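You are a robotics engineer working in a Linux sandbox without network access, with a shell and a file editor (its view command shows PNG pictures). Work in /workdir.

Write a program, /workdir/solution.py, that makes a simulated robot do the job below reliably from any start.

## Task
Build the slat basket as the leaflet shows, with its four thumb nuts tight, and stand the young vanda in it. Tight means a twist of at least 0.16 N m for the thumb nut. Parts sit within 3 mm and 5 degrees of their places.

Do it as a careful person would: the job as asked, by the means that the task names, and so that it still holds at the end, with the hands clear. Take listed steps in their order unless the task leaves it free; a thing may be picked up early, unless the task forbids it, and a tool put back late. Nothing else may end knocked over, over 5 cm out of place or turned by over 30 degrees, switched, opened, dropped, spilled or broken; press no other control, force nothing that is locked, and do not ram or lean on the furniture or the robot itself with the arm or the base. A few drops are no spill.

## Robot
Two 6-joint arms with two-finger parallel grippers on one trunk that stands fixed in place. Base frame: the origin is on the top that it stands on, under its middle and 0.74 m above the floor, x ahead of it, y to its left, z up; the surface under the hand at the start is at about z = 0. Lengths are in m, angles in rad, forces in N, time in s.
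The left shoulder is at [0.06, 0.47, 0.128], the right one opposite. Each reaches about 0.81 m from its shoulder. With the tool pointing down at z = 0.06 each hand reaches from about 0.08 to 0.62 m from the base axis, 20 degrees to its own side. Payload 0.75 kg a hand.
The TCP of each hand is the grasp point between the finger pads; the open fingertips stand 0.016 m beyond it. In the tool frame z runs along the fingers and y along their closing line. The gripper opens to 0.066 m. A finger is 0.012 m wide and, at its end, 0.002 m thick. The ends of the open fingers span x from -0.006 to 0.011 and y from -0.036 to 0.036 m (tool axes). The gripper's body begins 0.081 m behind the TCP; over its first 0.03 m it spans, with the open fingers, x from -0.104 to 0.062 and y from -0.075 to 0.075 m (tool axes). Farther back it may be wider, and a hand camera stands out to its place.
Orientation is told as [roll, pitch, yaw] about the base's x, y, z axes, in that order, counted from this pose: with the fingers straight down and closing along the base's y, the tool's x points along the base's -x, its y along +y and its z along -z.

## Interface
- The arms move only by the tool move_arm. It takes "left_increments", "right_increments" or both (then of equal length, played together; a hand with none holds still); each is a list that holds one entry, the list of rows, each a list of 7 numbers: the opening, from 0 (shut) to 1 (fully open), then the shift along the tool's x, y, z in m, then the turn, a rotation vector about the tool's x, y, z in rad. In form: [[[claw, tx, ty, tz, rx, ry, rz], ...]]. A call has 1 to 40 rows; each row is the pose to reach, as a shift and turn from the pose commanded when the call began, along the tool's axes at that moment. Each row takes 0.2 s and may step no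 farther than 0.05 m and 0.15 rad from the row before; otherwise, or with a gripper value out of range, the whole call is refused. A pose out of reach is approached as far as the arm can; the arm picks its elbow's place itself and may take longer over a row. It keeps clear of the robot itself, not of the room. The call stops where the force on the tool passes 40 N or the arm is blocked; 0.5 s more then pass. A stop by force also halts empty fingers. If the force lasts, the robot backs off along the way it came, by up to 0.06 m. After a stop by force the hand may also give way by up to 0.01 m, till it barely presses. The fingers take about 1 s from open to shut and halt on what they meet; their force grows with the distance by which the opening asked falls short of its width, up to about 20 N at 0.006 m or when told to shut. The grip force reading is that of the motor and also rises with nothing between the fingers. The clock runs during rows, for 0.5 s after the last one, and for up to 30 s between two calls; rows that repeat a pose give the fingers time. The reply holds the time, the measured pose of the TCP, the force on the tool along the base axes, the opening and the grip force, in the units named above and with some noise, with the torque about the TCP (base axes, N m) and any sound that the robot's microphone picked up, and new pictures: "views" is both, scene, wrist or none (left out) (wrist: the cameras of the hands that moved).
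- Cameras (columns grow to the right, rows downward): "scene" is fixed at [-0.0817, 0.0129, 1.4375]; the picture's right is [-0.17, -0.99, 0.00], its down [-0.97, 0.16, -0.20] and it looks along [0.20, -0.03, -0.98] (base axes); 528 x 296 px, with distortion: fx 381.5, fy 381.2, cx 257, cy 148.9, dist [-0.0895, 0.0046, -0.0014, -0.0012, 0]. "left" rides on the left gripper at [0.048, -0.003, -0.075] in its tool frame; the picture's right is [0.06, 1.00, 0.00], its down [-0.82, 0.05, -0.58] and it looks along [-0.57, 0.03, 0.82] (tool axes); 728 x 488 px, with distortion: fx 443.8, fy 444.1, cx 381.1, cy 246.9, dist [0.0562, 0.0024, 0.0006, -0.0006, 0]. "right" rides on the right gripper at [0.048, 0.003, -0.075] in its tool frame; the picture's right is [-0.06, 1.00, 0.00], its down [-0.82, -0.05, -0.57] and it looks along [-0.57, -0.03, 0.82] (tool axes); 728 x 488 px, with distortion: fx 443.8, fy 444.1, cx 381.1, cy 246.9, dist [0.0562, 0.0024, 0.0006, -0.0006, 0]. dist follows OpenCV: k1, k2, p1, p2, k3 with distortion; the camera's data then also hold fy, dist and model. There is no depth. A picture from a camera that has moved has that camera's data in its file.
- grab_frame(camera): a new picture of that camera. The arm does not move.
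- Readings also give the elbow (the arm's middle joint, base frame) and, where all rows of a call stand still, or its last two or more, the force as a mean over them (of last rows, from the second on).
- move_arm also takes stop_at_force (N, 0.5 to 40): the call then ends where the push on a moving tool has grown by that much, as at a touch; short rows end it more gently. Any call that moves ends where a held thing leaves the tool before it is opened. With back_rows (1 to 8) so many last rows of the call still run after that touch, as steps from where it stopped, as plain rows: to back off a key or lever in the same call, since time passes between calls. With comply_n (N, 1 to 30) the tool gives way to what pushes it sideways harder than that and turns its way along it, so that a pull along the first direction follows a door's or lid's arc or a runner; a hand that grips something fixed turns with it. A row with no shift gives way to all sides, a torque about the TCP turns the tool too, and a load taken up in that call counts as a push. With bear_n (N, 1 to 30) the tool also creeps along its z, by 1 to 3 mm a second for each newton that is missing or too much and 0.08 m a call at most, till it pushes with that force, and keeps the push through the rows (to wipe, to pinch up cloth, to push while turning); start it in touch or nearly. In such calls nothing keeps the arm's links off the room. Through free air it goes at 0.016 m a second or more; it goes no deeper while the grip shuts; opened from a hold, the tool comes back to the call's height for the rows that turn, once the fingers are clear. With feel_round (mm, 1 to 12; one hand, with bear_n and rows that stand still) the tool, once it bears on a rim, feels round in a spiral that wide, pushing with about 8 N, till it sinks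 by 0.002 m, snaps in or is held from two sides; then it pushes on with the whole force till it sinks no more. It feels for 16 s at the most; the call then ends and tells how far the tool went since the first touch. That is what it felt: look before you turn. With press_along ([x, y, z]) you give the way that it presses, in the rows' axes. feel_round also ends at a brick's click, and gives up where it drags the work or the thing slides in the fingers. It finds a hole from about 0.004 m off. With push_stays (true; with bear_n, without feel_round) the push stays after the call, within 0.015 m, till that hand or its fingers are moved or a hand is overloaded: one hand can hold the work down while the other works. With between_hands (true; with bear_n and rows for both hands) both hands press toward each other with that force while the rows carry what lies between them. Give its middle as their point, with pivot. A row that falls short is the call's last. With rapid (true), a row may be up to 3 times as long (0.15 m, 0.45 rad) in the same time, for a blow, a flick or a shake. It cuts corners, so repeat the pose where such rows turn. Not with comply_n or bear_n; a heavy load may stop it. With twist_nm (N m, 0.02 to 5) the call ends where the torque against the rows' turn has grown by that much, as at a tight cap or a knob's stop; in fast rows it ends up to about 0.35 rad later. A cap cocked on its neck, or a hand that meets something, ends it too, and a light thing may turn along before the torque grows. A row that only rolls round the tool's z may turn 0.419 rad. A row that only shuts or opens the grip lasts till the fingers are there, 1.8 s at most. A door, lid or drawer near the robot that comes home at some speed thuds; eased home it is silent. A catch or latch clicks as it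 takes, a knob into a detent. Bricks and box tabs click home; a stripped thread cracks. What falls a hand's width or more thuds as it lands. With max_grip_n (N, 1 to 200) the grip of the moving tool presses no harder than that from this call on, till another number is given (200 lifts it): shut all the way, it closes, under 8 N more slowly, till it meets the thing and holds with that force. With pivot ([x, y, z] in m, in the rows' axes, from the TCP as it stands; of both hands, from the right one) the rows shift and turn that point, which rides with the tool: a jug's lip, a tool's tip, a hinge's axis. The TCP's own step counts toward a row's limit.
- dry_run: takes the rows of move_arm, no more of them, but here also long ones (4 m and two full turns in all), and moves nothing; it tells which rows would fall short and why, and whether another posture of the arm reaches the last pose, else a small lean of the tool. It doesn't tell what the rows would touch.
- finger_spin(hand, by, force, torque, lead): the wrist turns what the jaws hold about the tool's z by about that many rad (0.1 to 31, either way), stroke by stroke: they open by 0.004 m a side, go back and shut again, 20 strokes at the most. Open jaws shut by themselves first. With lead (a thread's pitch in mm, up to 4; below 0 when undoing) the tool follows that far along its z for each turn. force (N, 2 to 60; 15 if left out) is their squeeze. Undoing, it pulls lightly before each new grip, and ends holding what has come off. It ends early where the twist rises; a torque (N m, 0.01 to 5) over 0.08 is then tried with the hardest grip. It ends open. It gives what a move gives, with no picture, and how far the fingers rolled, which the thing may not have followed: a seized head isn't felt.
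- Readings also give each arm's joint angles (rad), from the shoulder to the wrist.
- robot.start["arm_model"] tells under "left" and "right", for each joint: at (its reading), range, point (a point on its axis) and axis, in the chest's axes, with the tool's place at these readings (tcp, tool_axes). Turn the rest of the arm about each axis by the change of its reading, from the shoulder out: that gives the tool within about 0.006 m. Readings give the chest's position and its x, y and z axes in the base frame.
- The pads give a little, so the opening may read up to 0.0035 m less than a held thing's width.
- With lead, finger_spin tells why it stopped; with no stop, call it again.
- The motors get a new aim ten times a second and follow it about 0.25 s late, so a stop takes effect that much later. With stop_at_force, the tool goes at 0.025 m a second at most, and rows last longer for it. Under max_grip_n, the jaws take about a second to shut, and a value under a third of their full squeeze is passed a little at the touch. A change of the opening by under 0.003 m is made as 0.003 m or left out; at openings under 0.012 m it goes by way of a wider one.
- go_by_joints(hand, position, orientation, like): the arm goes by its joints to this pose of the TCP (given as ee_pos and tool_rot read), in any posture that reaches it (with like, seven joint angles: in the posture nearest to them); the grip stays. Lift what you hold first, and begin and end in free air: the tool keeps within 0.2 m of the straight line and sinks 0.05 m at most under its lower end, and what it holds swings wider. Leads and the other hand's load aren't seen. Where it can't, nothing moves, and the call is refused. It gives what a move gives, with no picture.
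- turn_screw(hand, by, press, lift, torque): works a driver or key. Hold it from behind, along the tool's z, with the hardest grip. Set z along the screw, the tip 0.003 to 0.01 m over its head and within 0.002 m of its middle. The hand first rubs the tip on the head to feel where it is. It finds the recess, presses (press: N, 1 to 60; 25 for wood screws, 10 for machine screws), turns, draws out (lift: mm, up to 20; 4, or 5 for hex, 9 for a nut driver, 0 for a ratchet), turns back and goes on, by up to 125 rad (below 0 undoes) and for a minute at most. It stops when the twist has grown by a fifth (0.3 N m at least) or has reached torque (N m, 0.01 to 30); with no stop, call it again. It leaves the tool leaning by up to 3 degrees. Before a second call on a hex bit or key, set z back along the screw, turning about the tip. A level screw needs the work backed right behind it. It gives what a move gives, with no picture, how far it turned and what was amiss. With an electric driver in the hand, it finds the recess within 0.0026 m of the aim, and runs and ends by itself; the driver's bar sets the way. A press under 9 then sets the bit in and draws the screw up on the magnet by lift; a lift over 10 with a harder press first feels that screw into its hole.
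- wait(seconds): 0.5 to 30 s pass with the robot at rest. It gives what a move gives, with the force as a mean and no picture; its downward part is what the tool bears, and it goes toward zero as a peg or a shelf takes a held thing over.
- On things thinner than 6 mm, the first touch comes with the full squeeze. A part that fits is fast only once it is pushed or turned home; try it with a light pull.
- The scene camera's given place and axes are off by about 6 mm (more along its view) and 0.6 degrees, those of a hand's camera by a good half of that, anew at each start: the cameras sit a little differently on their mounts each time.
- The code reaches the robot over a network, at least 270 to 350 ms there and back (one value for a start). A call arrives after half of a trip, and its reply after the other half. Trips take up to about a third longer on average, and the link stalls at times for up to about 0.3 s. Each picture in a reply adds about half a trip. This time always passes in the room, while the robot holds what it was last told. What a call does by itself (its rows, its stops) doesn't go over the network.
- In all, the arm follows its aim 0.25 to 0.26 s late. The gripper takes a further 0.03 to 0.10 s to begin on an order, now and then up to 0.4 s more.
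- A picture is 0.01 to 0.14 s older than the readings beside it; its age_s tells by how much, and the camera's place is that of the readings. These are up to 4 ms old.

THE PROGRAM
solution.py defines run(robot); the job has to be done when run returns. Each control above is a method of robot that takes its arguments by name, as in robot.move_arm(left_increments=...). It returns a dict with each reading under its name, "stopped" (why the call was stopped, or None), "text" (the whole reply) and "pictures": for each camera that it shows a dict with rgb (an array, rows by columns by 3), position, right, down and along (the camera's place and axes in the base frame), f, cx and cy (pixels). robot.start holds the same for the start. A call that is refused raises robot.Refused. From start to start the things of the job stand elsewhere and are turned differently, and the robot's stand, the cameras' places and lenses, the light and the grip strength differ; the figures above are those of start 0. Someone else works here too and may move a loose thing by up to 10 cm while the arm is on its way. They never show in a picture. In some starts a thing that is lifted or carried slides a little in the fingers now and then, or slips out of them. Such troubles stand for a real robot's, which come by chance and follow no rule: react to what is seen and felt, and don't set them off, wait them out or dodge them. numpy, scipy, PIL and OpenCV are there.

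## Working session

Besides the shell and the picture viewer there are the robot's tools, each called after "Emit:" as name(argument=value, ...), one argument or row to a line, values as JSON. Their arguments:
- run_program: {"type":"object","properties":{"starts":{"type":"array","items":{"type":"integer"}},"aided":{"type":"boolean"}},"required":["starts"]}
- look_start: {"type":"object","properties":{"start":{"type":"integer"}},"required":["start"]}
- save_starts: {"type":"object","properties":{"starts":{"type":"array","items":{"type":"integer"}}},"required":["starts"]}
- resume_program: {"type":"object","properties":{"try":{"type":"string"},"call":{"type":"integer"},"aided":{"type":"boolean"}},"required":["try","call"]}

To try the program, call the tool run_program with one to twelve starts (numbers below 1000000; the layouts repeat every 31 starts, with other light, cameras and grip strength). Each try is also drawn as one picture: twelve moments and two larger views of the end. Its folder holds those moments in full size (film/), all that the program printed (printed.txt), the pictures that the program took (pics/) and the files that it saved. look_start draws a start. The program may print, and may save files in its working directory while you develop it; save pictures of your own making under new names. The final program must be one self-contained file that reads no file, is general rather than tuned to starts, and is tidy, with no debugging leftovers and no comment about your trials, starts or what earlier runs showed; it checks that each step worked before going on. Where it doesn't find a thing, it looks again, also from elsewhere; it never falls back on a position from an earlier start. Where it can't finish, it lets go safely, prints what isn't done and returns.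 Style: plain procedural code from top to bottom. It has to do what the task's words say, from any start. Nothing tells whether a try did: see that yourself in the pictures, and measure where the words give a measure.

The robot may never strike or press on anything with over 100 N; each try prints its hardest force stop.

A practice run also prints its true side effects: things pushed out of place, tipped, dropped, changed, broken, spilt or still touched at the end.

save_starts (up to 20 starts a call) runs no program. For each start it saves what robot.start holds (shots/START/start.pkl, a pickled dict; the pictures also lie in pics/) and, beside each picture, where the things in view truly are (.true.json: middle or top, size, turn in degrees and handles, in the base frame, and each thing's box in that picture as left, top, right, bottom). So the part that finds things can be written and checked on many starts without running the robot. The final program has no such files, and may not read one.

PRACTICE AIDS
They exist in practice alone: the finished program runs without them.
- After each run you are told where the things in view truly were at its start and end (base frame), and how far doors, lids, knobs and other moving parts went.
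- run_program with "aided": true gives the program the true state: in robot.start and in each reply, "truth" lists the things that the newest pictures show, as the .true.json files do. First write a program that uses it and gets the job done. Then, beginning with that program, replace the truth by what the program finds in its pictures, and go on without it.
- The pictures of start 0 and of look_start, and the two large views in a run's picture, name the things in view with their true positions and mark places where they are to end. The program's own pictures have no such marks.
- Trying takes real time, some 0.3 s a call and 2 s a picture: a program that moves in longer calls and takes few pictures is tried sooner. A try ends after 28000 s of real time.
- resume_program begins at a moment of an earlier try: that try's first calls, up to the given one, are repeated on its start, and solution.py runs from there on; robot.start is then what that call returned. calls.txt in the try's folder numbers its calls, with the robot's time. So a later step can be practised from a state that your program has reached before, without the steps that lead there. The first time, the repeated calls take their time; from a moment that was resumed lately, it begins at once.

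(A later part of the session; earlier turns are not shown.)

```bash
cd /workdir; cat dev/m_kin.py dev/m_plan.py
```

```text
import cv2
import numpy as np
from types import SimpleNamespace as Record
from scipy.linalg import block_diag
from scipy.spatial.transform import Rotation
from dbg import log, checkpoint, picture  #D

SIDES = ('left', 'right')
SHOULDER = {'left': np.array([.06, .47, .128]), 'right': np.array([.06, -.47, .128])}
UPPER_ARM, ELBOW_LEAD, FOREARM, HAND = np.hypot(.0596, .3), np.arctan2(.0596, .3), .3, .1997
JOINT_LOW = np.array([-2.9, -1.6, .22, -2.0, .3, -2.95])
JOINT_HIGH = np.array([2.9, 1.17, 3.0, 2.0, 2.11, 2.95])
DOWN = np.diag([-1., 1., -1., 1.])
FINGERTIP, FULL_OPEN = .016, .066


# ---------------------------------------------------------------- poses

def turn(axis, angle):
    """Homogeneous rotation about x (0), y (1) or z (2); angle may be an array."""
    angle = np.asarray(angle, float)
    i, j = (axis + 1) % 3, (axis + 2) % 3
    T = np.zeros(angle.shape + (4, 4))
    T[..., axis, axis] = T[..., 3, 3] = 1
    T[..., i, i] = T[..., j, j] = np.cos(angle)
    T[..., j, i] = np.sin(angle)
    T[..., i, j] = -np.sin(angle)
    return T


def shift(x=0., y=0., z=0.):
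    x, y, z = np.broadcast_arrays(x, y, z)
    T = np.zeros(x.shape + (4, 4)) + np.eye(4)
    T[..., :3, 3] = np.stack([x, y, z], -1)
    return T


def flat_pose(x, y, yaw, z=0.):
    return shift(x, y, z) @ turn(2, yaw)


def twist_pose(v):
    T = shift(*v[:3])
    T[:3, :3] = cv2.Rodrigues(np.array(v[3:6], float))[0]
    return T


def pose_twist(T):
    return np.r_[T[:3, 3], Rotation.from_matrix(T[:3, :3]).as_rotvec()]


def inverse(T):
    return np.linalg.inv(T)


def carry(T, points):
    return np.asarray(points) @ np.swapaxes(T[..., :3, :3], -1, -2) + T[..., None, :3, 3]


def yaw_of(T):
    return np.arctan2(T[..., 1, 0], T[..., 0, 0])


def both_ways(T):
    return T @ turn(2, [0, np.pi])


def wrap(angle, period=2 * np.pi):
    return (angle + period / 2) % period - period / 2


def norm(v):
    return np.linalg.norm(v, axis=-1)


# ---------------------------------------------------------------- arm geometry

def arm_frames(side, q):
    """Frames at the shoulder, the elbow, the wrist and the TCP."""
    q = np.asarray(q)
    shoulder = shift(*SHOULDER[side]) @ turn(2, q[..., 0]) @ turn(1, q[..., 1])
    elbow = shoulder @ shift(.0596, 0, .3) @ turn(1, q[..., 2])
    wrist = elbow @ shift(z=FOREARM) @ turn(2, q[..., 3]) @ turn(1, q[..., 4])
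    return shoulder, elbow, wrist, wrist @ turn(2, q[..., 5]) @ shift(z=HAND)


def forward(side, q):
    return arm_frames(side, q)[3]


def solve_joints(side, T):
    """Elbow-up joint angles for TCP poses; nan where the arm is too short."""
    w = T[..., :3, 3] - HAND * T[..., :3, 2] - SHOULDER[side]
    reach, q1 = norm(w), np.arctan2(w[..., 1], w[..., 0])
    cosine = (reach ** 2 - UPPER_ARM ** 2 - FOREARM ** 2) / (2 * UPPER_ARM * FOREARM)
    bend = np.where(np.abs(cosine) < 1, np.arccos(np.clip(cosine, -1, 1)), np.nan)
    upper = np.arctan2(norm(w[..., :2]), w[..., 2]) - np.arctan2(FOREARM * np.sin(bend), UPPER_ARM + FOREARM * np.cos(bend))
    R = turn(1, -upper - bend) @ turn(2, -q1) @ T
    return np.stack([q1, upper - ELBOW_LEAD, bend + ELBOW_LEAD, np.arctan2(R[..., 1, 2], R[..., 0, 2]),
                     np.arctan2(norm(R[..., :2, 2]), R[..., 2, 2]), np.arctan2(R[..., 2, 1], -R[..., 2, 0])], -1)


def joint_room(q):
    """How far the joints are from the limits that the program keeps; the elbow is kept bent."""
    low = JOINT_LOW + [0, 0, ELBOW_LEAD, 0, 0, 0]
    return np.nan_to_num(np.minimum(q - low, JOINT_HIGH - q).min(-1), nan=-1.)


def read_pose(reply, side):
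    T = shift(*reply[side + '_ee_pos'])
    T[:3, :3] = Rotation.from_euler('xyz', reply[side + '_tool_rot']).as_matrix()
    return T @ DOWN


def hand_pose(x, y, z, yaw, lean=0., sway=0.):
    """Fingers down, the camera looking towards yaw; lean tips the fingers that way."""
    return flat_pose(x, y, yaw, z) @ turn(1, -np.asarray(lean)) @ turn(0, sway) @ DOWN
from m_est import *

# ---------------------------------------------------------------- keeping clear: the hand as solids, the room as balls

TRAVEL_GAP, ABOVE_ALL, ROOM_HALF_WIDTH, SHELF_DEPTH = .02, .215, .69, .36
LEAFLET_HALF_WIDTH, LEAFLET_TALL, LEAFLET_LEAN = .213, .32, .42


def frustum(z0, first, z1, second):
    """Outward planes and corners of the solid between two rectangles (x from, x to, y from, y to), z0 > z1."""
    planes = [[0, 0, 1, -z0], [0, 0, -1, z1]]
    for k in range(4):
        slope = (second[k] - first[k]) / (z1 - z0)
        planes.append(np.array([k < 2, k >= 2, -slope, slope * z0 - first[k]]) * (-1, 1)[k % 2] / np.hypot(1, slope))
    return np.array(planes), np.array([[r[i], r[j], z] for z, r in ((z0, first), (z1, second)) for i in (0, 1) for j in (2, 3)])


def block(x0, x1, y0, y1, z0, z1):
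    return frustum(z1, (x0, x1, y0, y1), z0, (x0, x1, y0, y1))


def moved_solid(solid, T):
    return solid[0] @ inverse(T), carry(T, solid[1])


HAND_BODY = [block(-.021, .024, -.078, .078, -.102, -.073), block(.042, .065, -.012, .012, -.095, -.072), block(.02, .045, -.008, .008, -.092, -.08),
             block(-.112, -.035, -.028, .028, -.145, -.096), block(-.038, .038, -.038, .038, -.235, -.09)]
FINGER = [frustum(.0165, (-.003, .01, 0, .003), -.045, (-.027, .031, .002, .029)), block(-.027, .031, .002, .029, -.074, -.045)]
SOLIDS = {'pale': [block(-.075, .075, -.008, .008, 0, SLAT_TALL)], 'nut': [block(-.011, .011, -.011, .011, 0, NUT_TALL)],
          'strap': [block(-.075, .075, -.008, .008, 0, STRAP_TALL), block(-.027, .027, -.002, .002, 0, .061)],
          'vanda': [block(-.027, .027, -.027, .027, 0, .05), block(-.083, .083, -.016, .016, .115, .2)]}
SOLIDS['dark'] = SOLIDS['pale']


def hand_solids(opening, load=None):
    fingers = [moved_solid(part, np.diag([1., sign, 1, 1]) @ shift(y=opening / 2)) for part in FINGER for sign in (-1, 1)]
    return HAND_BODY + fingers + ([moved_solid(part, load.pose) for part in SOLIDS[load.kind]] if load else [])


def chain(a, b, radius, step=None):
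    count = int(norm(np.subtract(b, a)) / (step or radius)) + 2
    return np.c_[np.linspace(a, b, count), np.full(count, radius)]


def moved_balls(balls, T):
    return np.c_[carry(T, balls[:, :3]), balls[:, 3]]


SLAT_BALLS = chain((-.067, 0, .0055), (.067, 0, .0055), .009)
BALLS = {'pale': SLAT_BALLS, 'dark': SLAT_BALLS, 'nut': np.array([[0, 0, .002, .0135]]),
         'strap': np.vstack([chain((-.068, 0, -.005), (.068, 0, -.005), .01)] + [chain(a, b, .0025, .007) for a, b in zip(HOOP, HOOP[1:])]),
         'vanda': np.vstack([[[0, 0, .022, .031]], chain((0, 0, .05), (0, 0, .15), .0075)]
                            + [chain((0, 0, .128), (side * x, 0, z), .012) for x, z in ((.045, .142), (.05, .168), (.032, .185), (.01, .19)) for side in (-1, 1)]
                            + [chain((side * .045, 0, .142), (side * .072, 0, .142), .012) for side in (-1, 1)]),
         'base': np.vstack([moved_balls(SLAT_BALLS, shift(y=y)) for y in (-PITCH, PITCH)]
                           + [moved_balls(SLAT_BALLS, flat_pose(x, 0, np.pi / 2, SLAT_TALL)) for x in (-.029, 0, .029)]
                           + [chain((x, y, .016), (x, y, ROD_TOP - .0025), .0025, .007) for x, y in CORNERS])}
FIXTURES = np.vstack([[[0, 0, .02, .055], [-.005, 0, .07, .042]], chain((-.02, 0, .1), (-.05, 0, .7), .028)]
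                     + [np.array([[0, 0, -.2, .232], [0, 0, .04, .066], [0, 0, .12, .06], [-.1, 0, 0, .06]]) + [*at[:2], 0, 0] for at in SHOULDER.values()])


def leaflet_balls(T):
    edge = LEAFLET_HALF_WIDTH - .018
    rows = [chain((0, -edge, up), (0, edge, up), .02, .022) for up in np.linspace(.005, LEAFLET_TALL - .015, 15)]
    foot = [chain((.03, y, -.01), (.16, y, -.01), .02) for y in (-edge, edge)]
    return moved_balls(np.vstack([moved_balls(np.vstack(rows), turn(1, LEAFLET_LEAN) @ shift(x=.018)), *foot]), T)


def true_frames(job, side, q):
    return arm_frames(side, q + joint_errors(side, q, job.mean[ARM_SLOT[side]]))


def arm_balls(job, arm):
    shoulder, elbow, wrist, tcp = true_frames(job, arm.side, arm.q)
    hand = [chain((0, 0, 0), (0, 0, -.06), .035), chain((0, -.045, -.105), (0, .045, -.105), .04), chain((.04, 0, -.095), (-.075, 0, -.125), .04), chain((0, 0, -.14), (0, 0, -.2), .055)]
    return np.vstack([chain(shoulder[:3, 3], elbow[:3, 3], .055), chain(elbow[:3, 3], wrist[:3, 3], .05), moved_balls(np.vstack(hand), tcp)])


def other_arm(job, arm):
    return job.arms[SIDES[arm.side == 'left']]


def room_balls(job, skip=()):
    """Balls that fill everything standing on the table."""
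    things = [thing for thing in job.things if not among(thing, skip)]
    balls = [FIXTURES, job.leaflet_balls] + [moved_balls(BALLS[thing.kind], pose_of(job, thing)) for thing in things]
    if among(job.base, things):
        balls += [moved_balls(BALLS[kind], pose_of(job, job.base) @ seat) for kind, seat in job.placed]
    return np.vstack(balls)


def gap_to_segment(a, b, balls):
    way, offset = (b - a)[:, None], balls[:, :3] - a[:, None]
    along = np.clip((offset * way).sum(-1) / (way * way).sum(-1), 0, 1)
    return (norm(offset - along[..., None] * way) - balls[:, 3]).min(1, initial=1.)


def clearance(job, side, q, solids, balls, floor=0.):
    """For each row of joints, the least distance of the hand's solids and the arm from the balls, the table and the walls."""
    shoulder, elbow, wrist, tcp = true_frames(job, side, np.atleast_2d(q))
    planes, corners = np.array([solid[0] for solid in solids], np.float32), carry(tcp, np.vstack([solid[1] for solid in solids]))
    low, high = corners.min((0, 1)) - .04, corners.max((0, 1)) + .04
    near = balls[((balls[:, :3] + balls[:, 3:] > low) & (balls[:, :3] - balls[:, 3:] < high)).all(1)]
    local = carry(inverse(tcp), near[:, :3]).astype(np.float32)
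    beyond = [np.maximum(*[local @ planes[:, j, :3].T + planes[:, j, 3] for j in (k, k + 1)]) for k in (0, 2, 4)]
    depth = np.sqrt(sum(np.maximum(b, 0) ** 2 for b in beyond)) + np.minimum(np.max(beyond, 0), 0)
    tall = balls[(balls[:, 2] + balls[:, 3] > .07) & (norm(balls[:, :2] - SHOULDER[side][:2]) > .01)]
    room = carry(inverse(job.room), corners)
    return np.min([(depth - near[:, 3:]).min((1, 2), initial=.04), corners[..., 2].min(1) - floor,
                   ROOM_HALF_WIDTH - np.abs(room[..., 1]).max(1), SHELF_DEPTH - room[..., 0].max(1),
                   gap_to_segment(shoulder[:, :3, 3], elbow[:, :3, 3], tall) - .06, gap_to_segment(elbow[:, :3, 3], wrist[:, :3, 3], tall) - .04], 0)


def dense_path(side, path, step=.012):
    rows = [path[:1]]
    for a, b in zip(path, path[1:]):
        rows.append(np.linspace(a, b, int(np.abs(b - a) @ [.45, .45, .3, .2, .2, .1] / step) + 2)[1:])
    return np.vstack(rows)


def keeps_clear(job, trip, path):
    """Whether a joint path keeps the travel gap, less only near the trip's ends."""
    q = dense_path(trip.side, np.vstack(path))
    need = np.minimum(TRAVEL_GAP, (trip.gaps + .15 * norm(forward(trip.side, q)[:, None, :3, 3] - trip.tips)).min(1))
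    return all((clearance(job, trip.side, q[k::4], trip.solids, trip.balls, trip.floor) >= need[k::4]).all() for k in range(min(4, len(q))))


def way_out(job, trip, q):
    """Joints from which the hand can come straight down, or in along its fingers, to q."""
    T = forward(trip.side, q)
    outs = solve_joints(trip.side, np.array([pose for d in (.11, .07, .04) for pose in (shift(z=d) @ T, T @ shift(z=-d))]))
    return next((out for out in [*outs, q - [0, .15, 0, 0, 0, 0]] if joint_room(out) > .03 and keeps_clear(job, trip, [q, out])), q)


def route(job, arm, goal, floor=0.):
    """Joint waypoints to the goal; None where there is no way."""
    ends = np.array([arm.q, goal])
    trip = Record(side=arm.side, solids=hand_solids(max(arm.opening, arm.width), arm.load), floor=floor, tips=forward(arm.side, ends)[:, :3, 3],
                  balls=np.vstack([room_balls(job), arm_balls(job, other_arm(job, arm))]))
    trip.gaps = clearance(job, arm.side, ends, trip.solids, trip.balls, floor) - .0015
    for count in (150, 500) if np.isfinite(goal).all() else ():
        first, last = ends if count < 500 else [way_out(job, trip, q) for q in ends]
        lifts = job.dice.normal([0, -.3, 0, 0, 0, 0], [.15, .25, .3, .1, .1, .2], (count, 2, 6)) * np.linspace(.15, 1.4, count)[:, None, None]
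        lifts[..., 4] -= lifts[..., 1] + lifts[..., 2]
        vias = first + np.sort(np.clip(job.dice.uniform(-.3, 1.3, (count, 2, 1)), 0, 1), 1) * (last - first) + lifts
        for via in [vias[0, :0]] + [via[k % 3 == 1:2 - (k % 3 == 2)] for k, via in enumerate(vias) if joint_room(via).min() > .03]:
            if keeps_clear(job, trip, [first, via, last]):
                return np.vstack([first, via, last, goal])
    return None


def blocked_sight(job, eye, points, skip=()):
    """Which points lie behind something tall."""
    balls = room_balls(job, skip)
    return gap_to_segment(np.broadcast_to(eye, points.shape), points, balls[balls[:, 2] + balls[:, 3] > .04]) < .004
```

```bash
cd /workdir; cat dev/m_move.py
```

```text
from m_plan import *

# ---------------------------------------------------------------- moving an arm

START_SAG = np.array([0., -.012, -.008, 0., 0., 0.])
START_PLAY = np.array([.0025, .012, .009, .003, .004, .004])


def new_arm(side):
    return Record(side=side, q=None, command=None, edge=np.zeros(6), sag=START_SAG.copy(), play=START_PLAY.copy(),
                  opening=FULL_OPEN, width=FULL_OPEN, load=None, parked=False, view=None, barred=[])


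def take_readings(job, reply):
    for arm in job.arms.values():
        arm.q = solve_joints(arm.side, read_pose(reply, arm.side))
        arm.width, arm.angles = reply[arm.side + '_grip_width'], list(reply[arm.side + '_joint angles'])
        arm.force, arm.moment = np.array(reply[arm.side + '_force']), np.array(reply[arm.side + '_moment'])
        if arm.side in reply.get('pictures', {}):
            arm.view = hand_view(job, reply, arm.side)
    return reply


def play_rows(job, arm, commands, openings=None, **options):
    """Sends joint commands, one for each row, as increments of the tool; tells why the call was stopped, if it was."""
    origin = inverse(forward(arm.side, arm.command))
    openings = openings or [arm.opening] * len(commands)
    rows = [[opening / FULL_OPEN, *map(float, pose_twist(origin @ T))] for opening, T in zip(openings, forward(arm.side, np.array(commands)))]
    options[arm.side + '_increments'] = [rows]
    try:
        stopped = take_readings(job, job.robot.move_arm(**options))['stopped']
    except job.robot.Refused as refusal:
        stopped = str(refusal)
    arm.command, arm.parked = commands[-1], False
    if stopped:
        log('STOPPED', stopped, 'M', arm.moment * 100, 'lead', (arm.command - arm.q) * 1000, [l for l in job.robot.last['text'].split('\n') if 'sound' in l or 'heard' in l])  #D
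        fix_command(job, arm, arm.q)
    return stopped


def fix_command(job, arm, q):
    """A short move by joints makes the commanded pose known exactly."""
    arm.command, arm.edge = q + arm.sag, np.zeros(6)
    T = forward(arm.side, arm.command)
    rpy = Rotation.from_matrix((T @ DOWN)[:3, :3]).as_euler('xyz')
    try:
        take_readings(job, job.robot.go_by_joints(hand=arm.side, position=T[:3, 3].tolist(), orientation=rpy.tolist(), like=arm.angles))
    except job.robot.Refused as refusal:  #D
        log('FIX REFUSED', refusal)  #D
    except job.robot.Refused:
        pass


def spaced(side, path, step):
    """Resamples a joint path into rows no longer than step, easing in and out."""
    fine = np.vstack([np.linspace(a, b, 12, endpoint=False) for a, b in zip(path, path[1:])] + [path[-1]])
    T = forward(side, fine)
    spin = Rotation.from_matrix((inverse(T[:-1]) @ T[1:])[:, :3, :3]).magnitude()
    length = np.r_[0, np.cumsum(np.maximum(norm(np.diff(T[:, :3, 3], axis=0)) / step, spin / min(.105, 4 * step)) + 1e-9)]
    count = int(length[-1] + 1.9) if length[-1] > .5 else 1
    pace = np.ones(count)
    pace[[0, -1]] = .5
    marks = np.cumsum(pace) / pace.sum() * length[-1]
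    return np.stack([np.interp(marks, length, fine[:, j]) for j in range(6)], 1)


def follow(job, arm, path, step=.032, look=False, free=True, **options):
    """Takes the arm's readings along a joint path, leading each joint by its friction."""
    rows = spaced(arm.side, np.vstack([arm.q, path]), step)
    parts = np.array_split(rows, (len(rows) + 33) // 34)
    for part in parts:
        last = part is parts[-1]
        commands, before, begin = [], arm.q, arm.q
        for q in part:
            arm.edge = np.clip(arm.edge + (q - before) / .0006, -1, 1)
            commands.append(q + arm.sag + arm.edge * arm.play)
            before = q
        commands = [(arm.command + commands[0]) / 2] * int(np.abs(commands[0] - arm.command).sum() > .14) + commands
        if play_rows(job, arm, commands + commands[-1:] * (last + (last and look)), views='wrist' if look and last else 'none', **options):
            return False
        if norm((forward(arm.side, arm.q) - forward(arm.side, part[-1]))[:3, 3]) > .03:
            log('SHORT', (arm.q - part[-1]) * 1000, part[-1], arm.force)  #D
            arm.barred.append(part[-1])
            fix_command(job, arm, arm.q)
            return False
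        if free and last:
            miss = np.clip(part[-1] - arm.q, -.02, .02) * (np.abs(arm.edge) == 1)
            arm.sag += .5 * miss
            arm.play = np.clip(arm.play + .12 * miss * arm.edge * (np.abs(part[-1] - begin) > .004), .5 * START_PLAY, 2 * START_PLAY)
    return True


def nudge(job, arm, change, rows=1, **options):
    """Changes only some joints; the commands of the others stay as they are."""
    edge = np.where(change == 0, arm.edge, np.sign(change))
    taken_up = arm.command + (edge - arm.edge) * arm.play
    commands, arm.edge = list(np.linspace(taken_up, taken_up + change, rows + 1)[1:]), edge
    return not play_rows(job, arm, commands + commands[-1:], views='none', **options)


def set_opening(job, arm, opening):
    arm.opening = opening
    if play_rows(job, arm, [arm.command] * 2, views='none'):
        play_rows(job, arm, [arm.command] * 2, views='none')


def relax(job, arm):
    """Takes the command back to where the arm is, so that it no longer bears on what it touches."""
    arm.edge = np.zeros(6)
    play_rows(job, arm, list(np.linspace(arm.command, arm.q + arm.sag, 4)[1:]), views='none')


def take_picture(job, arm):
    play_rows(job, arm, [arm.command], views='wrist')


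def tool_pose(job, arm):
    return true_pose(job, arm.side, arm.q)


def straight(job, arm, T, step=.012, **options):
    """Moves the tool along a straight line to the true pose T."""
    now = tool_pose(job, arm)
    spin = pose_twist(inverse(now) @ T)[3:]
    poses = np.array([shift(*(s * (T - now)[:3, 3])) @ now @ twist_pose(np.r_[0, 0, 0, s * spin]) for s in np.linspace(0, 1, 7)[1:]])
    path = joints_for(job, arm.side, poses)
    path = path[np.isfinite(path).all(1)]
    return len(path) > 0 and follow(job, arm, path, step, **options)


def travel(job, arm, goal, look=False, floor=0., opening=None):
    arm.opening = opening or arm.opening
    path = route(job, arm, goal, floor)
    if path is None:  #D
        log('NO ROUTE', arm.side, goal)  #D
    return path is not None and follow(job, arm, path, look=look)


def park(job, arm):
    for _ in range(3):
        arm.parked = arm.parked or travel(job, arm, park_joints(arm.side), floor=ABOVE_ALL * (not job.surveyed))


def park_joints(side):
    return solve_joints(side, hand_pose(.3, .36 if side == 'left' else -.36, .33, 0, -.2))
```

```bash
cd /workdir; cat dev/m_part.py
```

```text
from m_look import *

# ---------------------------------------------------------------- grips and what they cost

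GRIP_WIDTH = {'pale': .016, 'dark': .016, 'strap': .016, 'nut': .0225, 'vanda': .013}
OPENING = {'pale': .029, 'dark': .029, 'strap': .029, 'nut': .0355, 'vanda': .04}
HOLES = np.array([[-PITCH, 0, 0], [PITCH, 0, 0]])
HOVER = .045
NUT_IN_HAND = np.array([.0015, 0, .019])
STROKE = .83           # how far the hand can roll to either side of a strap without meeting the hoop


def tip_height(lean):
    """The height of the TCP at which the leaning fingers just reach the table."""
    return FINGERTIP * np.cos(lean) + np.maximum(.0085 * np.sin(lean), -.002 * np.sin(lean))


def grips_for(kind, seating=True):
    """TCP poses in the part's frame, the camera looking along it, and what each costs; not all of them will do for seating it."""
    leans = np.array([0, -.1, .1, -.2, .2, -.3, .3, -.42, .45, -.55, .6])
    if kind == 'vanda':
        lean = np.arange(-.75, .91, .15)
        return hand_pose(0., 0., .138, 0., lean) @ shift(x=-.002), 2 * np.abs(lean)
    if kind == 'nut':
        lean = leans[:1 if seating else None]
        return hand_pose(NUT_IN_HAND[0], 0., .0025 + tip_height(lean), 0., lean), 3 * np.abs(lean)
    offset, lean = (a.ravel() for a in np.meshgrid([.024, .034, .01, -.01, -.03, .046, -.048], leans - .05))
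    grips = hand_pose(-offset, 0., .003 * (kind != 'strap') + tip_height(lean), 0., lean)
    cost = 3 * np.abs(lean + .05) + np.tile([0, .6, 1, 1.2, 2, 2, 3], len(leans))
    if not seating:
        swayed = [shift(z=.002) @ grips[::2] @ shift(z=FINGERTIP) @ turn(0, sway) @ shift(z=-FINGERTIP) for sway in (-.16, .16) if kind != 'strap']
        return np.vstack([grips, *swayed]), np.concatenate([cost] + [cost[::2] + 2] * len(swayed))
    holes = carry(inverse(grips @ MOUNT['left']), HOLES + [0, 0, FACES[kind][1]])
    shown = (np.abs(holes[..., 1]) < .5 * holes[..., 2]) & [True, kind != 'strap']
    keep = shown.any(1) & (np.abs(offset) < .04)
    return grips[keep], (cost + ~shown @ [.8, .4])[keep]


def on_side(job, thing):
    return abs(pose_of(job, thing)[2, 2]) < .6


def moving_grips(job, thing):
    """Grips for moving a part on the table, their costs, and the pose over its new place in which it is let go.
    One that lies on its side is let go tipped so far that it falls the rest of the way onto its foot."""
    if not on_side(job, thing):
        return *grips_for(thing.kind, False), np.eye(4)
    if thing.kind == 'vanda':
        yaw, lean = (a.ravel() for a in np.meshgrid(np.arange(16) * np.pi / 16, [-1.2, -1.05, -.9, .9, 1.05, 1.2]))
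        return hand_pose(0., 0., .075, yaw, lean) @ shift(x=-.002), np.abs(lean), np.eye(4)
    wide, tall = HALF_SECTION[thing.kind]
    offsets = {'nut': [.0015], 'strap': [-.046, .046]}.get(thing.kind, [-.02, .02, -.046, .046])
    offset, yaw, lean = (a.ravel() for a in np.meshgrid(offsets, [0, np.pi], [0, -.15, .15, -.3, .3]))
    grips = shift(z=tall) @ turn(0, np.pi / 2) @ turn(2, yaw) @ hand_pose(offset, 0., .005 - wide + tip_height(lean), 0., lean)
    return grips, 4 * np.abs(lean) + 15 * np.abs(offset + .02), shift(z=.025) @ turn(0, -.58) @ shift(z=-tall)


def turns_of(kind):
    """The turns about the vertical that leave the part looking the same."""
    return turn(2, np.linspace(0, 2 * np.pi, 16 if kind == 'nut' else 2, endpoint=False))


def backed_off(kind, T):
    """Where the tool waits before it takes a part with the pose T, and after it has let go there."""
    return T @ shift(z=-.09) if kind == 'vanda' or T[2, 2] > -.66 else shift(z=HOVER) @ T


def strain(job, arm, poses, lifts, opening, skip=(), gap=.002, more_balls=np.zeros((0, 4))):
    """What it costs to have the tool at each pose and at these heights over it; inf where it can't."""
    q = joints_for(job, arm.side, shift(z=np.array(lifts))[:, None] @ poses)
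    room = joint_room(q).min(0)
    cost, able = np.full(len(poses), np.inf), room > .06
    if able.any():
        balls = np.vstack([room_balls(job, skip), more_balls])
        gaps = clearance(job, arm.side, q[:, able].reshape(-1, 6), hand_solids(opening), balls, -.01).reshape(len(lifts), -1).min(0)
        cost[able] = np.where(gaps > gap, 4 * np.maximum(.35 - room[able], 0) + 100 * np.maximum(.008 - gaps, 0), np.inf)
    return cost + sum(3 * (np.abs(q - barred).max(-1).min(0) < .25) for barred in arm.barred)


def taking_costs(job, arm, T, kind, grips, skip=(), gap=.002):
    """Costs of the grips on a part at T, for each of its turns."""
    poses = ((T @ turns_of(kind))[:, None] @ grips).reshape(-1, 4, 4)
    cost = strain(job, arm, poses, (0, HOVER / 2, HOVER), OPENING[kind], skip, gap)
    if kind == 'vanda':
        cost += strain(job, arm, backed_off(kind, poses), (0,), FULL_OPEN, skip)
    return cost.reshape(-1, len(grips))


def seating_costs(job, arm, seat, kind, grips):
    """Costs of the grips for bringing a part to its seat, for either way round, and how far short of the seat it is let go."""
    ways, opening = pose_of(job, job.base) @ both_ways(seat), GRIP_WIDTH[kind] + .008
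    if kind == 'nut':
        costs = [strain(job, arm, way @ turn(2, [-STROKE, 0, STROKE]) @ grips, (0, .026), opening, [job.base]).max() for way in ways]
        return (costs + (np.sign(seat[0, 3]) == [1, -1]))[:, None], np.zeros((2, 1))
    top = ROD_TOP + .02 - seat[2, 3]
    if kind == 'vanda':
        costs = taking_costs(job, arm, ways[0], kind, grips) + [strain(job, arm, way @ grips, (top,), opening) for way in ways]
        return costs, np.zeros(costs.shape)
    drops = np.array([0, .004, .008, .012] if seat[2, 3] < .05 else [0])
    costs = np.array([[strain(job, arm, way @ grips, np.linspace(drop, top, 5), opening, gap=.003 * (kind != 'strap')) + 100 * drop for way in ways] for drop in drops])
    return costs.min(0), drops[costs.argmin(0)]


def plan_part(job, kind, seat):
    """The cheapest way to bring a part of this kind to its seat with one arm."""
    grips, extra = grips_for(kind)
    plans = []
    for arm in job.arms.values():
        seating, drops = seating_costs(job, arm, seat, kind, grips)
        nearer = norm(SHOULDER[arm.side] - job.room[:3, 3]) < norm(SHOULDER[other_arm(job, arm).side] - job.room[:3, 3])
        for thing in [thing for thing in job.things if thing.kind == kind and not on_side(job, thing) and np.isfinite(seating).any()]:
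            cost = taking_costs(job, arm, pose_of(job, thing), kind, grips, [thing])[:, None] + seating + extra
            end, way, k = np.unravel_index(np.argmin(cost), cost.shape)
            handy = norm(SHOULDER[other_arm(job, arm).side] - pose_of(job, thing)[:3, 3]) < .56
            plans.append(Record(cost=cost[end, way, k] + .5 * nearer + .5 * handy + thing.tries, arm=arm, thing=thing, end=turns_of(kind)[end],
                                grip=grips[k], rest=np.eye(4), seat=both_ways(seat)[way], drop=drops[way, k]))
    return min([plan for plan in plans if np.isfinite(plan.cost)], key=lambda plan: plan.cost, default=None)


def plan_move(job, things, seat, later):
    """One of the things, an arm that can take it and a free place for it, from where an arm can later bring it to the seat."""
    kind, takings, plans = things[0].kind, [], []
    (grips, extra), turns = grips_for(kind), turns_of(kind)
    seatings = [(arm, seating_costs(later, arm, seat, kind, grips)[0].min(0) + extra) for arm in job.arms.values()]
    for thing in things:
        loose, more, rest = moving_grips(job, thing)
        takings += [(taking_costs(job, arm, pose_of(job, thing), kind, loose, [thing]) + more + thing.tries, arm, thing, loose, rest) for arm in job.arms.values()]
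    takings = sorted([taking for taking in takings if np.isfinite(taking[0]).any()], key=lambda taking: taking[0].min())[:3]
    for spot in np.vstack([free_spots(job, kind), free_spots(job, kind, pose_of(job, takings[0][2])[:2, 3])]) if takings else []:
        onward = min([(taking_costs(later, arm, spot, kind, grips) + cost).min() for arm, cost in seatings if np.isfinite(cost).any()], default=np.inf)
        for cost, arm, thing, loose, rest in takings if np.isfinite(onward) else []:
            cost = cost[:, None] + taking_costs(job, arm, spot, kind, rest @ loose) + onward
            end, way, k = np.unravel_index(np.argmin(cost), cost.shape)
            if np.isfinite(cost.min()):
                plans.append(Record(cost=cost.min(), arm=arm, thing=thing, end=turns[end], grip=loose[k], rest=rest, spot=spot @ turns[way]))
        if len(plans) > 12:
            break
    return min(plans, key=lambda plan: plan.cost, default=None)


def free_spots(job, kind, near=None):
    """Free places on the table, the roomiest first: near a given place, or else where both arms reach."""
    x, y, yaw = (a.ravel() for a in np.mgrid[-.18:.19:.02, -.18:.19:.02, 0:np.pi:np.pi / (1 if kind == 'nut' else 8)])
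    middle = np.array([.24, 0]) if near is None else near
    poses, balls = flat_pose(x + middle[0], y + middle[1], yaw), room_balls(job)
    balls = balls[(balls[:, 2] < .03) & (norm(balls[:, :2] - middle) < .4)]
    ends = carry(poses, HOLES * (.01 if kind == 'nut' else 1.15))
    gap = gap_to_segment(ends[:, 0], ends[:, 1], balls) - (.03 if kind == 'vanda' else .01)
    on_table = norm(ends[:, :, None, :2] - table_cells(job)[:, :2]).min(2).max(1) < .03
    reach = np.array([norm(poses[:, :2, 3] - at[:2]) for at in SHOULDER.values()])
    score = np.minimum(gap, .03) - .3 * np.maximum((reach.max(0) if near is None else reach.min(0)) - .52, 0) - .05 * np.hypot(x, y) * (near is not None)
    order = np.argsort(job.dice.uniform(0, .004, len(x)) - score)
    return poses[order[((gap > .012) & on_table & (poses[:, 0, 3] > .06))[order]][:80]]


# ---------------------------------------------------------------- taking a part and putting it down

def sighted(job, view, thing):
    """Whether the picture shows the thing where it was; its place is brought up to date."""
    if thing.kind == 'vanda':
        green = green_votes(job, [view], carry(pose_of(job, thing), VANDA))
        log('vanda check', [(part.sum(), np.count_nonzero(part)) for part in np.split(green, [len(STEM)])])  #D
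        picture('vandacheck', spots_on(view, carry(inverse(camera_of(job, view)) @ pose_of(job, thing), VANDA)))  #D
        return green.sum() > 0
    if not thing.stray:
        return among(thing, note_things(job, view))
    fit = fit_stray(job, view, thing.kind, [pose_of(job, thing)], body_spread(.003, .003, .003, .04, .03, .03), 14)
    if fit:
        picture('stray', overlay(view, fit))  #D
        put_thing(job, thing, camera_of(job, view) @ fit.T)
    return bool(fit)


def take(job, plan):
    """Grips the part and lifts it; the plan's end turns the part's frame to the one that its grip is given in."""
    arm, thing, kind = plan.arm, plan.thing, plan.thing.kind
    free_hand(job, arm)
    thing.tries += 1
    was = pose_of(job, thing)  #D
    hover = joints_for(job, arm.side, backed_off(kind, pose_of(job, thing) @ plan.end @ plan.grip))
    if not travel(job, arm, hover, True, opening=FULL_OPEN):
        set_opening(job, arm, OPENING[kind])
        if not travel(job, arm, hover, True):
            return False
    found = sighted(job, arm.view, thing)
    log('take', arm.side, kind, thing.name, found, pose_twist(inverse(was) @ pose_of(job, thing))[[0, 1, 5]] * 1000)  #D
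    if not found:
        drop_thing(job, thing)
        return False
    T, arm.opening = pose_of(job, thing) @ plan.end @ plan.grip, OPENING[kind]
    flat_strap = kind == 'strap' and not thing.stray
    if not np.isfinite(strain(job, arm, T[None], (0, HOVER / 2), arm.opening, [thing], 0.)[0]) or not lower_to(job, arm, shift(z=-.001 * flat_strap) @ T):
        straight(job, arm, backed_off(kind, T))
        return False
    if flat_strap:
        relax(job, arm)
    set_opening(job, arm, 0.)
    width = 2 * HALF_SECTION[kind][1] if kind != 'vanda' and on_side(job, thing) else GRIP_WIDTH[kind]
    arm.load = Record(kind=kind, pose=inverse(tool_pose(job, arm)) @ pose_of(job, thing) @ plan.end, width=width, rest=plan.rest)
    arm.load.pose[1, 3] = inverse(plan.grip)[1, 3]
    log('gripped', arm.width * 1000)  #D
    drop_thing(job, thing)
    if abs(arm.width + .001 - width) > .003:
        let_go(job, arm)
        return False
    straight(job, arm, shift(z=HOVER) @ tool_pose(job, arm), look=True)
    return check_load(job, arm)


def lower_to(job, arm, T):
    """Comes down to T in three goes, so that the last starts close above it."""
    for lift in (.022, .008, 0):
        if not straight(job, arm, shift(z=lift) @ T, .012 if lift > .01 else .005, free=lift > 0):
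            return False
    log('lowered', (tool_pose(job, arm) - T)[:3, 3] * 1000)  #D
    return True


def let_go(job, arm, lift=0.):
    kind = arm.load.kind
    job.last_place[kind] = tool_pose(job, arm)[:2, 3]
    set_opening(job, arm, OPENING[kind] if kind == 'vanda' else min(arm.width + .01, FULL_OPEN))
    arm.load = None
    straight(job, arm, shift(z=lift) @ tool_pose(job, arm) if lift else backed_off(kind, tool_pose(job, arm)), .02)


def still_held(job, arm):
    if arm.load and arm.width < arm.load.width - .0045:
        log('LOST', arm.load.kind, arm.width * 1000, tool_pose(job, arm)[:3, 3] * 1000)  #D
        job.last_place[arm.load.kind], arm.load = tool_pose(job, arm)[:2, 3], None
    return bool(arm.load)


def check_load(job, arm):
    """Measures how the held part sits in the fingers, from the hand's latest picture; it may have pivoted between them."""
    if not still_held(job, arm) or arm.load.kind == 'vanda':
        return bool(arm.load)
    mount, load, fits = camera_mount(arm.side, job.mean[ARM_SLOT[arm.side]]), arm.load, []
    spread = body_spread(.002, .001, .002, .004, .004, .004) if load.kind == 'nut' else body_spread(.003, .001, .002, .02, .04, .015)
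    for pivot in (0,) if load.kind == 'nut' else (0, .12, -.12, .25, -.25, .4, -.4, .55, -.55, .7, -.7):
        start = shift(.003, 0, .011) @ turn(1, pivot) @ shift(-.003, 0, -.011) @ load.pose
        fits += filter(None, [search_fit(arm.view, SHAPES[load.kind], inverse(mount) @ start, spread, 6 if pivot else 14, .86)])
        if fits and fits[-1].support > .8:
            break
    fit = max(fits, key=lambda fit: fit.support + .03 * (fit is fits[0]), default=None)
    log('held', *(fit and (fit.count, fit.support, pose_twist(inverse(load.pose) @ mount @ fit.T) * 1000, len(fits)) or ()))  #D
    fit and picture('held', overlay(arm.view, fit))  #D
    if not fit or fit.support < .62:
        return False
    load.pose = mount @ fit.T
    return True


def put_down(job, arm, spot):
    if not travel(job, arm, joints_for(job, arm.side, shift(z=.04) @ spot @ arm.load.rest @ inverse(arm.load.pose)), True):
        return False
    kind, known = arm.load.kind, check_load(job, arm)
    if not arm.load:
        return False
    lower_to(job, arm, spot @ arm.load.rest @ inverse(arm.load.pose))
    let_go(job, arm)
    spot = gauge_vanda(job, spot) if kind == 'vanda' else spot
    if known and spot is not None:
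        add_thing(job, kind, spot, stray=kind == 'vanda').seen = 2
    return True


def put_aside(job, arm):
    """Lays what the hand still holds on a free place nearby."""
    for _ in range(3):
        if still_held(job, arm):
            spots = free_spots(job, arm.load.kind, tool_pose(job, arm)[:2, 3])
            spots = (spots[:, None] @ turns_of(arm.load.kind)).reshape(-1, 4, 4)
            cost = strain(job, arm, spots @ arm.load.rest @ inverse(arm.load.pose), (.003, HOVER), OPENING[arm.load.kind]) + np.linspace(0, 2, len(spots))
            log('put aside', cost.min(), spots[np.argmin(cost), :2, 3] * 1000)  #D
            if np.isfinite(cost.min()):
                put_down(job, arm, spots[np.argmin(cost)])
    return not arm.load


def search(job, kind):
    """Looks for a missing part round its last place, and all over the table once no other of its kind is left."""
    views = look_round(job, job.last_place[kind]) if kind in job.last_place else []
    if kind == 'vanda':
        meet_vanda(job, views)
    elif kind in missing(job) and views:
        meet_stray(job, views, kind)
    if not any(thing.kind == kind for thing in job.things):
        survey(job)


def move_part(job, things, seat, later):
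    """Lays one of the things where it is better to take; false if there is no way to."""
    plan = plan_move(job, things, seat, later) if things else None
    log('move', plan and (plan.arm.side, plan.thing.name, plan.cost, plan.spot[:2, 3] * 1000))  #D
    if plan and take(job, plan):
        put_down(job, plan.arm, plan.spot)
    return bool(plan)


def fetch(job, kind, seat):
    """Gets a part of this kind into a hand that can bring it to its seat; gives the plan for that."""
    for _ in range(10):
        if not all([put_aside(job, arm) for arm in job.arms.values()]):
            return None
        if kind in missing(job):
            search(job, kind)
        plan = plan_part(job, kind, seat)
        if plan:
            log('PLAN', kind, len(job.placed), plan.arm.side, plan.thing.name, plan.cost, 'grip', plan.grip[:3, 3] * 1000, 'axis', plan.grip[:3, 2] * 100, 'drop', plan.drop * 1000)  #D
            if take(job, plan):
                return plan
        elif not move_part(job, [thing for thing in job.things if thing.kind == kind], seat, job):
            break
    return None
```

```bash
cd /workdir; cat dev/m_job.py dev/m_look.py
```

```text
from m_nut import *

# ---------------------------------------------------------------- the job

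LAYERS = ('dark', 'pale', 'pale', 'dark', 'pale', 'pale', 'strap')


def layer_seats(layer):
    """The two seats of a layer in the base's frame; the layers cross each other."""
    return [turn(2, np.pi / 2 * (layer % 2 == 0 and LAYERS[layer] != 'strap')) @ shift(0, y, min(SLAT_TALL * (layer + 1), STACK_TOP)) for y in (-PITCH, PITCH)]


STEPS = ([(kind, seat) for layer, kind in enumerate(LAYERS) for seat in layer_seats(layer)] + [('nut', seat) for seat in NUT_SEATS]
         + [('vanda', shift(z=FLOOR_TOP))])
SETTERS = {'pale': set_bar, 'dark': set_bar, 'strap': set_bar, 'nut': set_nut, 'vanda': set_vanda}


def begin(robot):
    job = Record(robot=robot, arms={side: new_arm(side) for side in SIDES}, things=[], placed=[], grey={}, last_place={},
                 surveyed=False, base_known=True, stuck=False, vanda_tries=0, dice=np.random.default_rng(1))
    job.names = 0  #D
    job.mean, job.cover = new_belief()
    take_readings(job, robot.start)
    for arm in job.arms.values():
        arm.command = arm.q + arm.sag
        follow(job, arm, [arm.q + [0, -.17, 0, 0, .17, 0], park_joints(arm.side) + [0, -.03, 0, 0, .03, 0]], free=False, look=True)
        fix_command(job, arm, park_joints(arm.side))
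        arm.parked = True
    job.open_view = {side: arm.view for side, arm in job.arms.items()}
    return job


def clear_corners(job):
    """Moves the parts that the growing basket would shut in to free places."""
    later = Record(**{**vars(job), 'placed': STEPS[:12]})
    for thing in loose_parts(job):
        costs = [taking_costs(later, arm, pose_of(job, thing), thing.kind, grips_for(thing.kind, False)[0], loose_parts(job), .006) for arm in job.arms.values()]
        if among(thing, job.things) and not thing.tries and not np.isfinite(costs).any() and all([put_aside(job, arm) for arm in job.arms.values()]):
            log('cornered', thing.kind, thing.name, pose_of(job, thing)[:2, 3] * 1000)  #D
            move_part(job, [thing], [seat for kind, seat in STEPS if kind == thing.kind][-1], later)
            later.things = job.things


def next_step(job):
    """Of the lowest open seats, one that a part can be brought to directly."""
    steps = [(kind, seat) for kind, seat in STEPS if not any(np.allclose(seat, done) for _, done in job.placed)]
    level = [step for step in steps if step[1][2, 3] == steps[0][1][2, 3]]
    return next((step for step in level if len(level) > 1 and plan_part(job, *step)), level[0])


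def set_part(job, kind, seat):
    if kind == 'vanda':
        for thing in [thing for thing in job.things if thing.kind == kind]:
            T = gauge_vanda(job, pose_of(job, thing))
            drop_thing(job, thing) if T is None else put_thing(job, thing, T)
    for _ in range(7):
        if not all([put_aside(job, arm) for arm in job.arms.values()]):
            break
        if not job.base_known and not any(check_basket(job, arm) for arm in sorted(job.arms.values(), key=lambda arm: arm.parked)):
            break
        plan = fetch(job, kind, seat)
        if plan and SETTERS[kind](job, plan):
            job.placed.append((kind, seat))
            return True
        if plan is None or job.stuck:
            break
    return False


def build(job):
    while len(job.placed) < len(STEPS):
        checkpoint(job, f'p{len(job.placed)}')  #D
        if len(job.placed) >= STOP[0]:  #D
            return  #D
        if len(job.placed) in (0, 2, 4, 6):
            clear_corners(job)
        if len(job.placed) == 12:
            slide_basket(job)
        if not set_part(job, *next_step(job)):
            print('Not done: part', len(job.placed) + 1)
            return
    checkpoint(job, f'p{len(job.placed)}')  #D


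STOP = [99]  #D


def run(robot):
    job = begin(robot)
    if meet_base(job):
        survey(job)
        build(job)
    for arm in job.arms.values():
        put_aside(job, arm)
        park(job, arm)
from m_find import *

# ---------------------------------------------------------------- looking about

KIT = {'pale': 8, 'dark': 4, 'strap': 2, 'nut': 4, 'vanda': 1}


def free_hand(job, arm):
    """Gets the other arm out of the way."""
    if not other_arm(job, arm).load:
        park(job, other_arm(job, arm))


def shown_points(job, arm, poses, points, farthest):
    cameras = poses @ camera_mount(arm.side, job.mean[ARM_SLOT[arm.side]])
    seen = carry(inverse(cameras), points)
    return in_sight(job.open_view[arm.side], project(arm.view, seen), 22) & (norm(seen) < farthest) & (seen[..., 2] > .05)


def look_at(job, arm, points, distance, weights=None, leans=(-.55, .1), unlike=(), least=.3, floor=0., haste=.05):
    """Takes a picture from where the open hand's camera shows most of the points; tells which those are."""
    weights, count = np.full(len(points), 1 / len(points)) if weights is None else weights, 900
    poses = hand_pose(0., 0., 0., job.dice.uniform(-np.pi, np.pi, count), job.dice.uniform(*leans, count), job.dice.uniform(-.25, .25, count))
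    ray = pixel_rays(arm.view, arm.view.centre * job.dice.uniform([.9, .4], [1.1, 1.1], (count, 2)))
    aim = np.einsum('nij,nj->ni', poses[:, :3, :3], carry(MOUNT[arm.side], distance * ray / norm(ray)[:, None]))
    near = weights * np.exp(-np.maximum(norm(points[:, :2] - SHOULDER[arm.side][:2]), .55) / .05)
    poses[:, :3, 3] = points[job.dice.choice(len(points), count, p=near / near.sum())] - aim
    q = joints_for(job, arm.side, poses)
    poses, q = poses[joint_room(q) > .1], q[joint_room(q) > .1]
    shown = shown_points(job, arm, poses, points, 1.4 * distance)
    alike = sum(np.exp(-norm(poses[:, :3, 0] - T[:3, 0]) ** 2) + np.exp(-norm((poses[:, :3, 3] - T[:3, 3]) / .12) ** 2) for T in unlike)
    score = shown @ weights - .4 * alike - haste * np.abs(q - arm.q) @ [2, 2, 2, 1, 1, 1]
    balls, solids = room_balls(job), hand_solids(FULL_OPEN)
    for k in np.argsort(-score):
        if shown[k] @ weights > least and clearance(job, arm.side, q[k], solids, balls, floor)[0] > TRAVEL_GAP:
            free_hand(job, arm)
            if travel(job, arm, q[k], True, floor, FULL_OPEN):
                return shown[k]
    return None


def meet_base(job):
    """Finds the base and the leaflet, and gauges both arms on the base."""
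    scene = scene_view(job.robot.grab_frame(camera='scene')['pictures']['scene'])
    job.grey['scene'] = table_grey(job, [scene])
    job.base = add_thing(job, 'base', np.eye(4))
    for guess in base_guesses(job, scene):
        put_thing(job, job.base, guess)
        job.room = shift(*guess[:2, 3])
        job.leaflet = find_leaflet(job, scene)
        job.leaflet_balls = leaflet_balls(job.room @ shift(*job.leaflet))
        log('leaflet', job.leaflet * 1000, 'base', guess[:2, 3] * 1000)  #D
        fits = [base_looks(job, arm) for arm in job.arms.values()]
        if all(fits):
            prior = job.cover.copy()
            for view, fit in 3 * (fits[0] + fits[1]):
                job.cover = prior.copy() if fit is fits[0][0][1] else job.cover
                learn(job, view, [(job.base, facing_like(job, view, job.base, fit))])
            job.room = shift(*job.mean[job.base.slot][:2])
            job.leaflet_balls = leaflet_balls(job.room @ shift(*job.leaflet))
            log('base', job.mean[job.base.slot] * 1000, *[np.degrees(job.mean[ARM_SLOT[s]][:6]) for s in SIDES])  #D
            return True
    return False


def base_looks(job, arm):
    poses, views, fits = [], [], []
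    while len(fits) < 3 and len(poses) < len(fits) + 3:
        if look_at(job, arm, carry(pose_of(job, job.base), BASE[0][::9, :3]), .38, leans=(-.5, .3), unlike=poses, floor=ABOVE_ALL) is None:
            break
        poses, views = poses + [tool_pose(job, arm)], views + [arm.view]
        learn_mount(job, arm.view)
        job.grey[arm.side] = table_grey(job, views)
        hide_fingers(job, arm.view)
        fit = find_base(job, arm.view)
        log('base look', arm.side, *(fit and (fit.count, fit.support) or ()))  #D
        fits += [(arm.view, fit)] * bool(fit)
    return fits


def missing(job):
    """The kinds of which fewer have been found than the job still needs."""
    return [kind for kind, count in KIT.items() if sum(thing.kind == kind for thing in job.things) + sum(sort == kind for sort, _ in job.placed) < count]


def survey(job, rounds=3):
    """Looks over the whole table, and again from elsewhere while something is missing."""
    cells, views = table_cells(job), []
    need = np.ones(len(cells))
    for again in range(rounds):
        for arm in sorted(job.arms.values(), key=lambda arm: arm.parked):
            own = norm(cells[:, :2] - SHOULDER[arm.side][:2]) < norm(cells[:, :2] - SHOULDER[other_arm(job, arm).side][:2]) + .05
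            for _ in range(8):
                shown = look_at(job, arm, cells, .44, (need + 1e-6) * own / 100, least=.14, floor=ABOVE_ALL, haste=.012)
                if shown is None:
                    break
                need[shown] *= .12
                views.append(arm.view)
                note_things(job, arm.view)
                if again and not missing(job):
                    return True
        for kind in missing(job):
            if kind == 'vanda':
                meet_vanda(job, views)
            elif job.surveyed and views:
                meet_stray(job, views, kind)
        log('survey', len(views), [(kind, [thing.seen for thing in job.things if thing.kind == kind]) for kind in KIT])  #D
        job.surveyed = True
        if not missing(job):
            return True
        need = np.sqrt(need)
    return False


def look_round(job, place, radius=.13):
    """Pictures of the table round a place, from several sides, till nothing is missing."""
    cells, arm, poses, views = table_cells(job), nearest_arm(job, place), [], []
    cells = cells[norm(cells[:, :2] - place) < radius]
    weights = np.exp(-(norm(cells[:, :2] - place) / radius) ** 2)
    while len(views) < 3 and len(cells) and missing(job):
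        shown = look_at(job, arm, cells, .33, weights / weights.sum(), unlike=poses, least=.15, floor=ABOVE_ALL * ('vanda' in missing(job)))
        if shown is None:
            break
        weights[shown] *= .4
        poses, views = poses + [tool_pose(job, arm)], views + [arm.view]
        note_things(job, arm.view)
    log('look round', place * 1000, len(views), missing(job))  #D
    return views


def nearest_arm(job, place):
    return min(job.arms.values(), key=lambda arm: norm(SHOULDER[arm.side][:2] - place[:2]))


def gauge_vanda(job, T, floor=0.):
    """The vanda's pose from three close pictures round T; None if it isn't there."""
    arm, poses, views = nearest_arm(job, T[:3, 3]), [], []
    while len(views) < 3 and look_at(job, arm, carry(T, BALLS['vanda'][:, :3]), .28, leans=(-.4, .5), unlike=poses, floor=floor, haste=.02) is not None:
        poses, views = poses + [tool_pose(job, arm)], views + [arm.view]
        if inside_basket(job, T):
            locate_basket(job, arm.view, [(VANDA_BOXES, inverse(camera_of(job, arm.view)) @ T)], .001)
    T, green = fit_vanda(job, views, T, .012)
    if green < .6 * len(views):
        T, green = max((T, green + .1 * len(views)), fit_vanda(job, views, T, .03, True), key=lambda fit: fit[1])
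    log('gauge vanda', len(views), green, T[:3, 3] * 1000, np.degrees(yaw_of(T)), T[:3, 2] * 100)  #D
    for k, view in enumerate(views):  #D
        picture(f'vanda{k}', spots_on(view, carry(inverse(camera_of(job, view)) @ T, VANDA)))  #D
    return T if len(views) > 1 and green > .5 * len(views) else None


def spots_on(view, points):  #D
    im = view.rgb.copy()  #D
    for p in project(view, points):  #D
        cv2.circle(im, (int(p[0] * 16), int(p[1] * 16)), 24, (0, 255, 255), -1, cv2.LINE_AA, 4)  #D
    return im  #D


def meet_vanda(job, views):
    """Enters the vanda, if these pictures show it, or if it stands in the basket where it was last."""
    inside = 'vanda' in job.last_place and inside_basket(job, shift(*job.last_place['vanda']))
    T = gauge_vanda(job, pose_of(job, job.base) @ shift(z=FLOOR_TOP), ABOVE_ALL) if inside else None
    if T is None and views:
        T = find_vanda(job, views)
        T = None if T is None else gauge_vanda(job, T, ABOVE_ALL)
    if T is not None:
        job.things = [thing for thing in job.things if thing is job.base or thing.seen > 2 or norm((pose_of(job, thing) - T)[:2, 3]) > .07]
        add_thing(job, 'vanda', T, stray=True)


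def locate_basket(job, view, screens=(), doubt=.004):
    """Fits the basket as built so far, searching about as far as doubt; tells how well the picture agrees, None if it shows too little."""
    T, _, _, spread = expected(job, *camera_motion(job, view), job.base)
    spread = 4 * spread + body_spread(doubt, doubt, .0003, .002, .002, 7 * doubt)
    fit = search_fit(view, basket_shape(job), T, spread, int(3000 * doubt), .9 if screens else .72, screens, .04)
    log('basket fit', *(fit and (fit.count, fit.support, pose_twist(inverse(T) @ fit.T) * 1000) or ()))  #D
    if not fit or fit.count < 100:
        return None
    if fit.support > .62:
        picture('basket', overlay(view, fit))  #D
        learn(job, view, [(job.base, facing_like(job, view, job.base, fit))])
    return fit.support


def overlay(view, fit):  #D
    im, px = view.rgb.copy(), project(view, carry(fit.T, fit.points))  #D
    for p, m in zip(px, fit.matched):  #D
        cv2.circle(im, (int(p[0] * 16), int(p[1] * 16)), 20, (0, 255, 255) if m else (255, 0, 255), -1, cv2.LINE_AA, 4)  #D
    return im  #D


def base_may_have_moved(job, by):
    job.cover[job.base.slot, job.base.slot] += np.diag([by, by, 8 * by]) ** 2
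    job.base_known = False


def check_basket(job, arm, focus=None, unlike=()):
    """Looks at the basket till it has been fitted."""
    poses = list(unlike)
    for doubt in (.004, .012, .03, .06):
        points = carry(pose_of(job, job.base), BASE[0][::12, :3] if focus is None else np.vstack([BASE[0][::24, :3], focus]))
        if look_at(job, arm, points, .27 + 2 * doubt, unlike=poses, leans=(-.55, .2), haste=.12) is None:
            break
        poses.append(tool_pose(job, arm))
        job.base_known = (locate_basket(job, arm.view, doubt=doubt) or 0) > .62
        if job.base_known:
            return True
    return False
```

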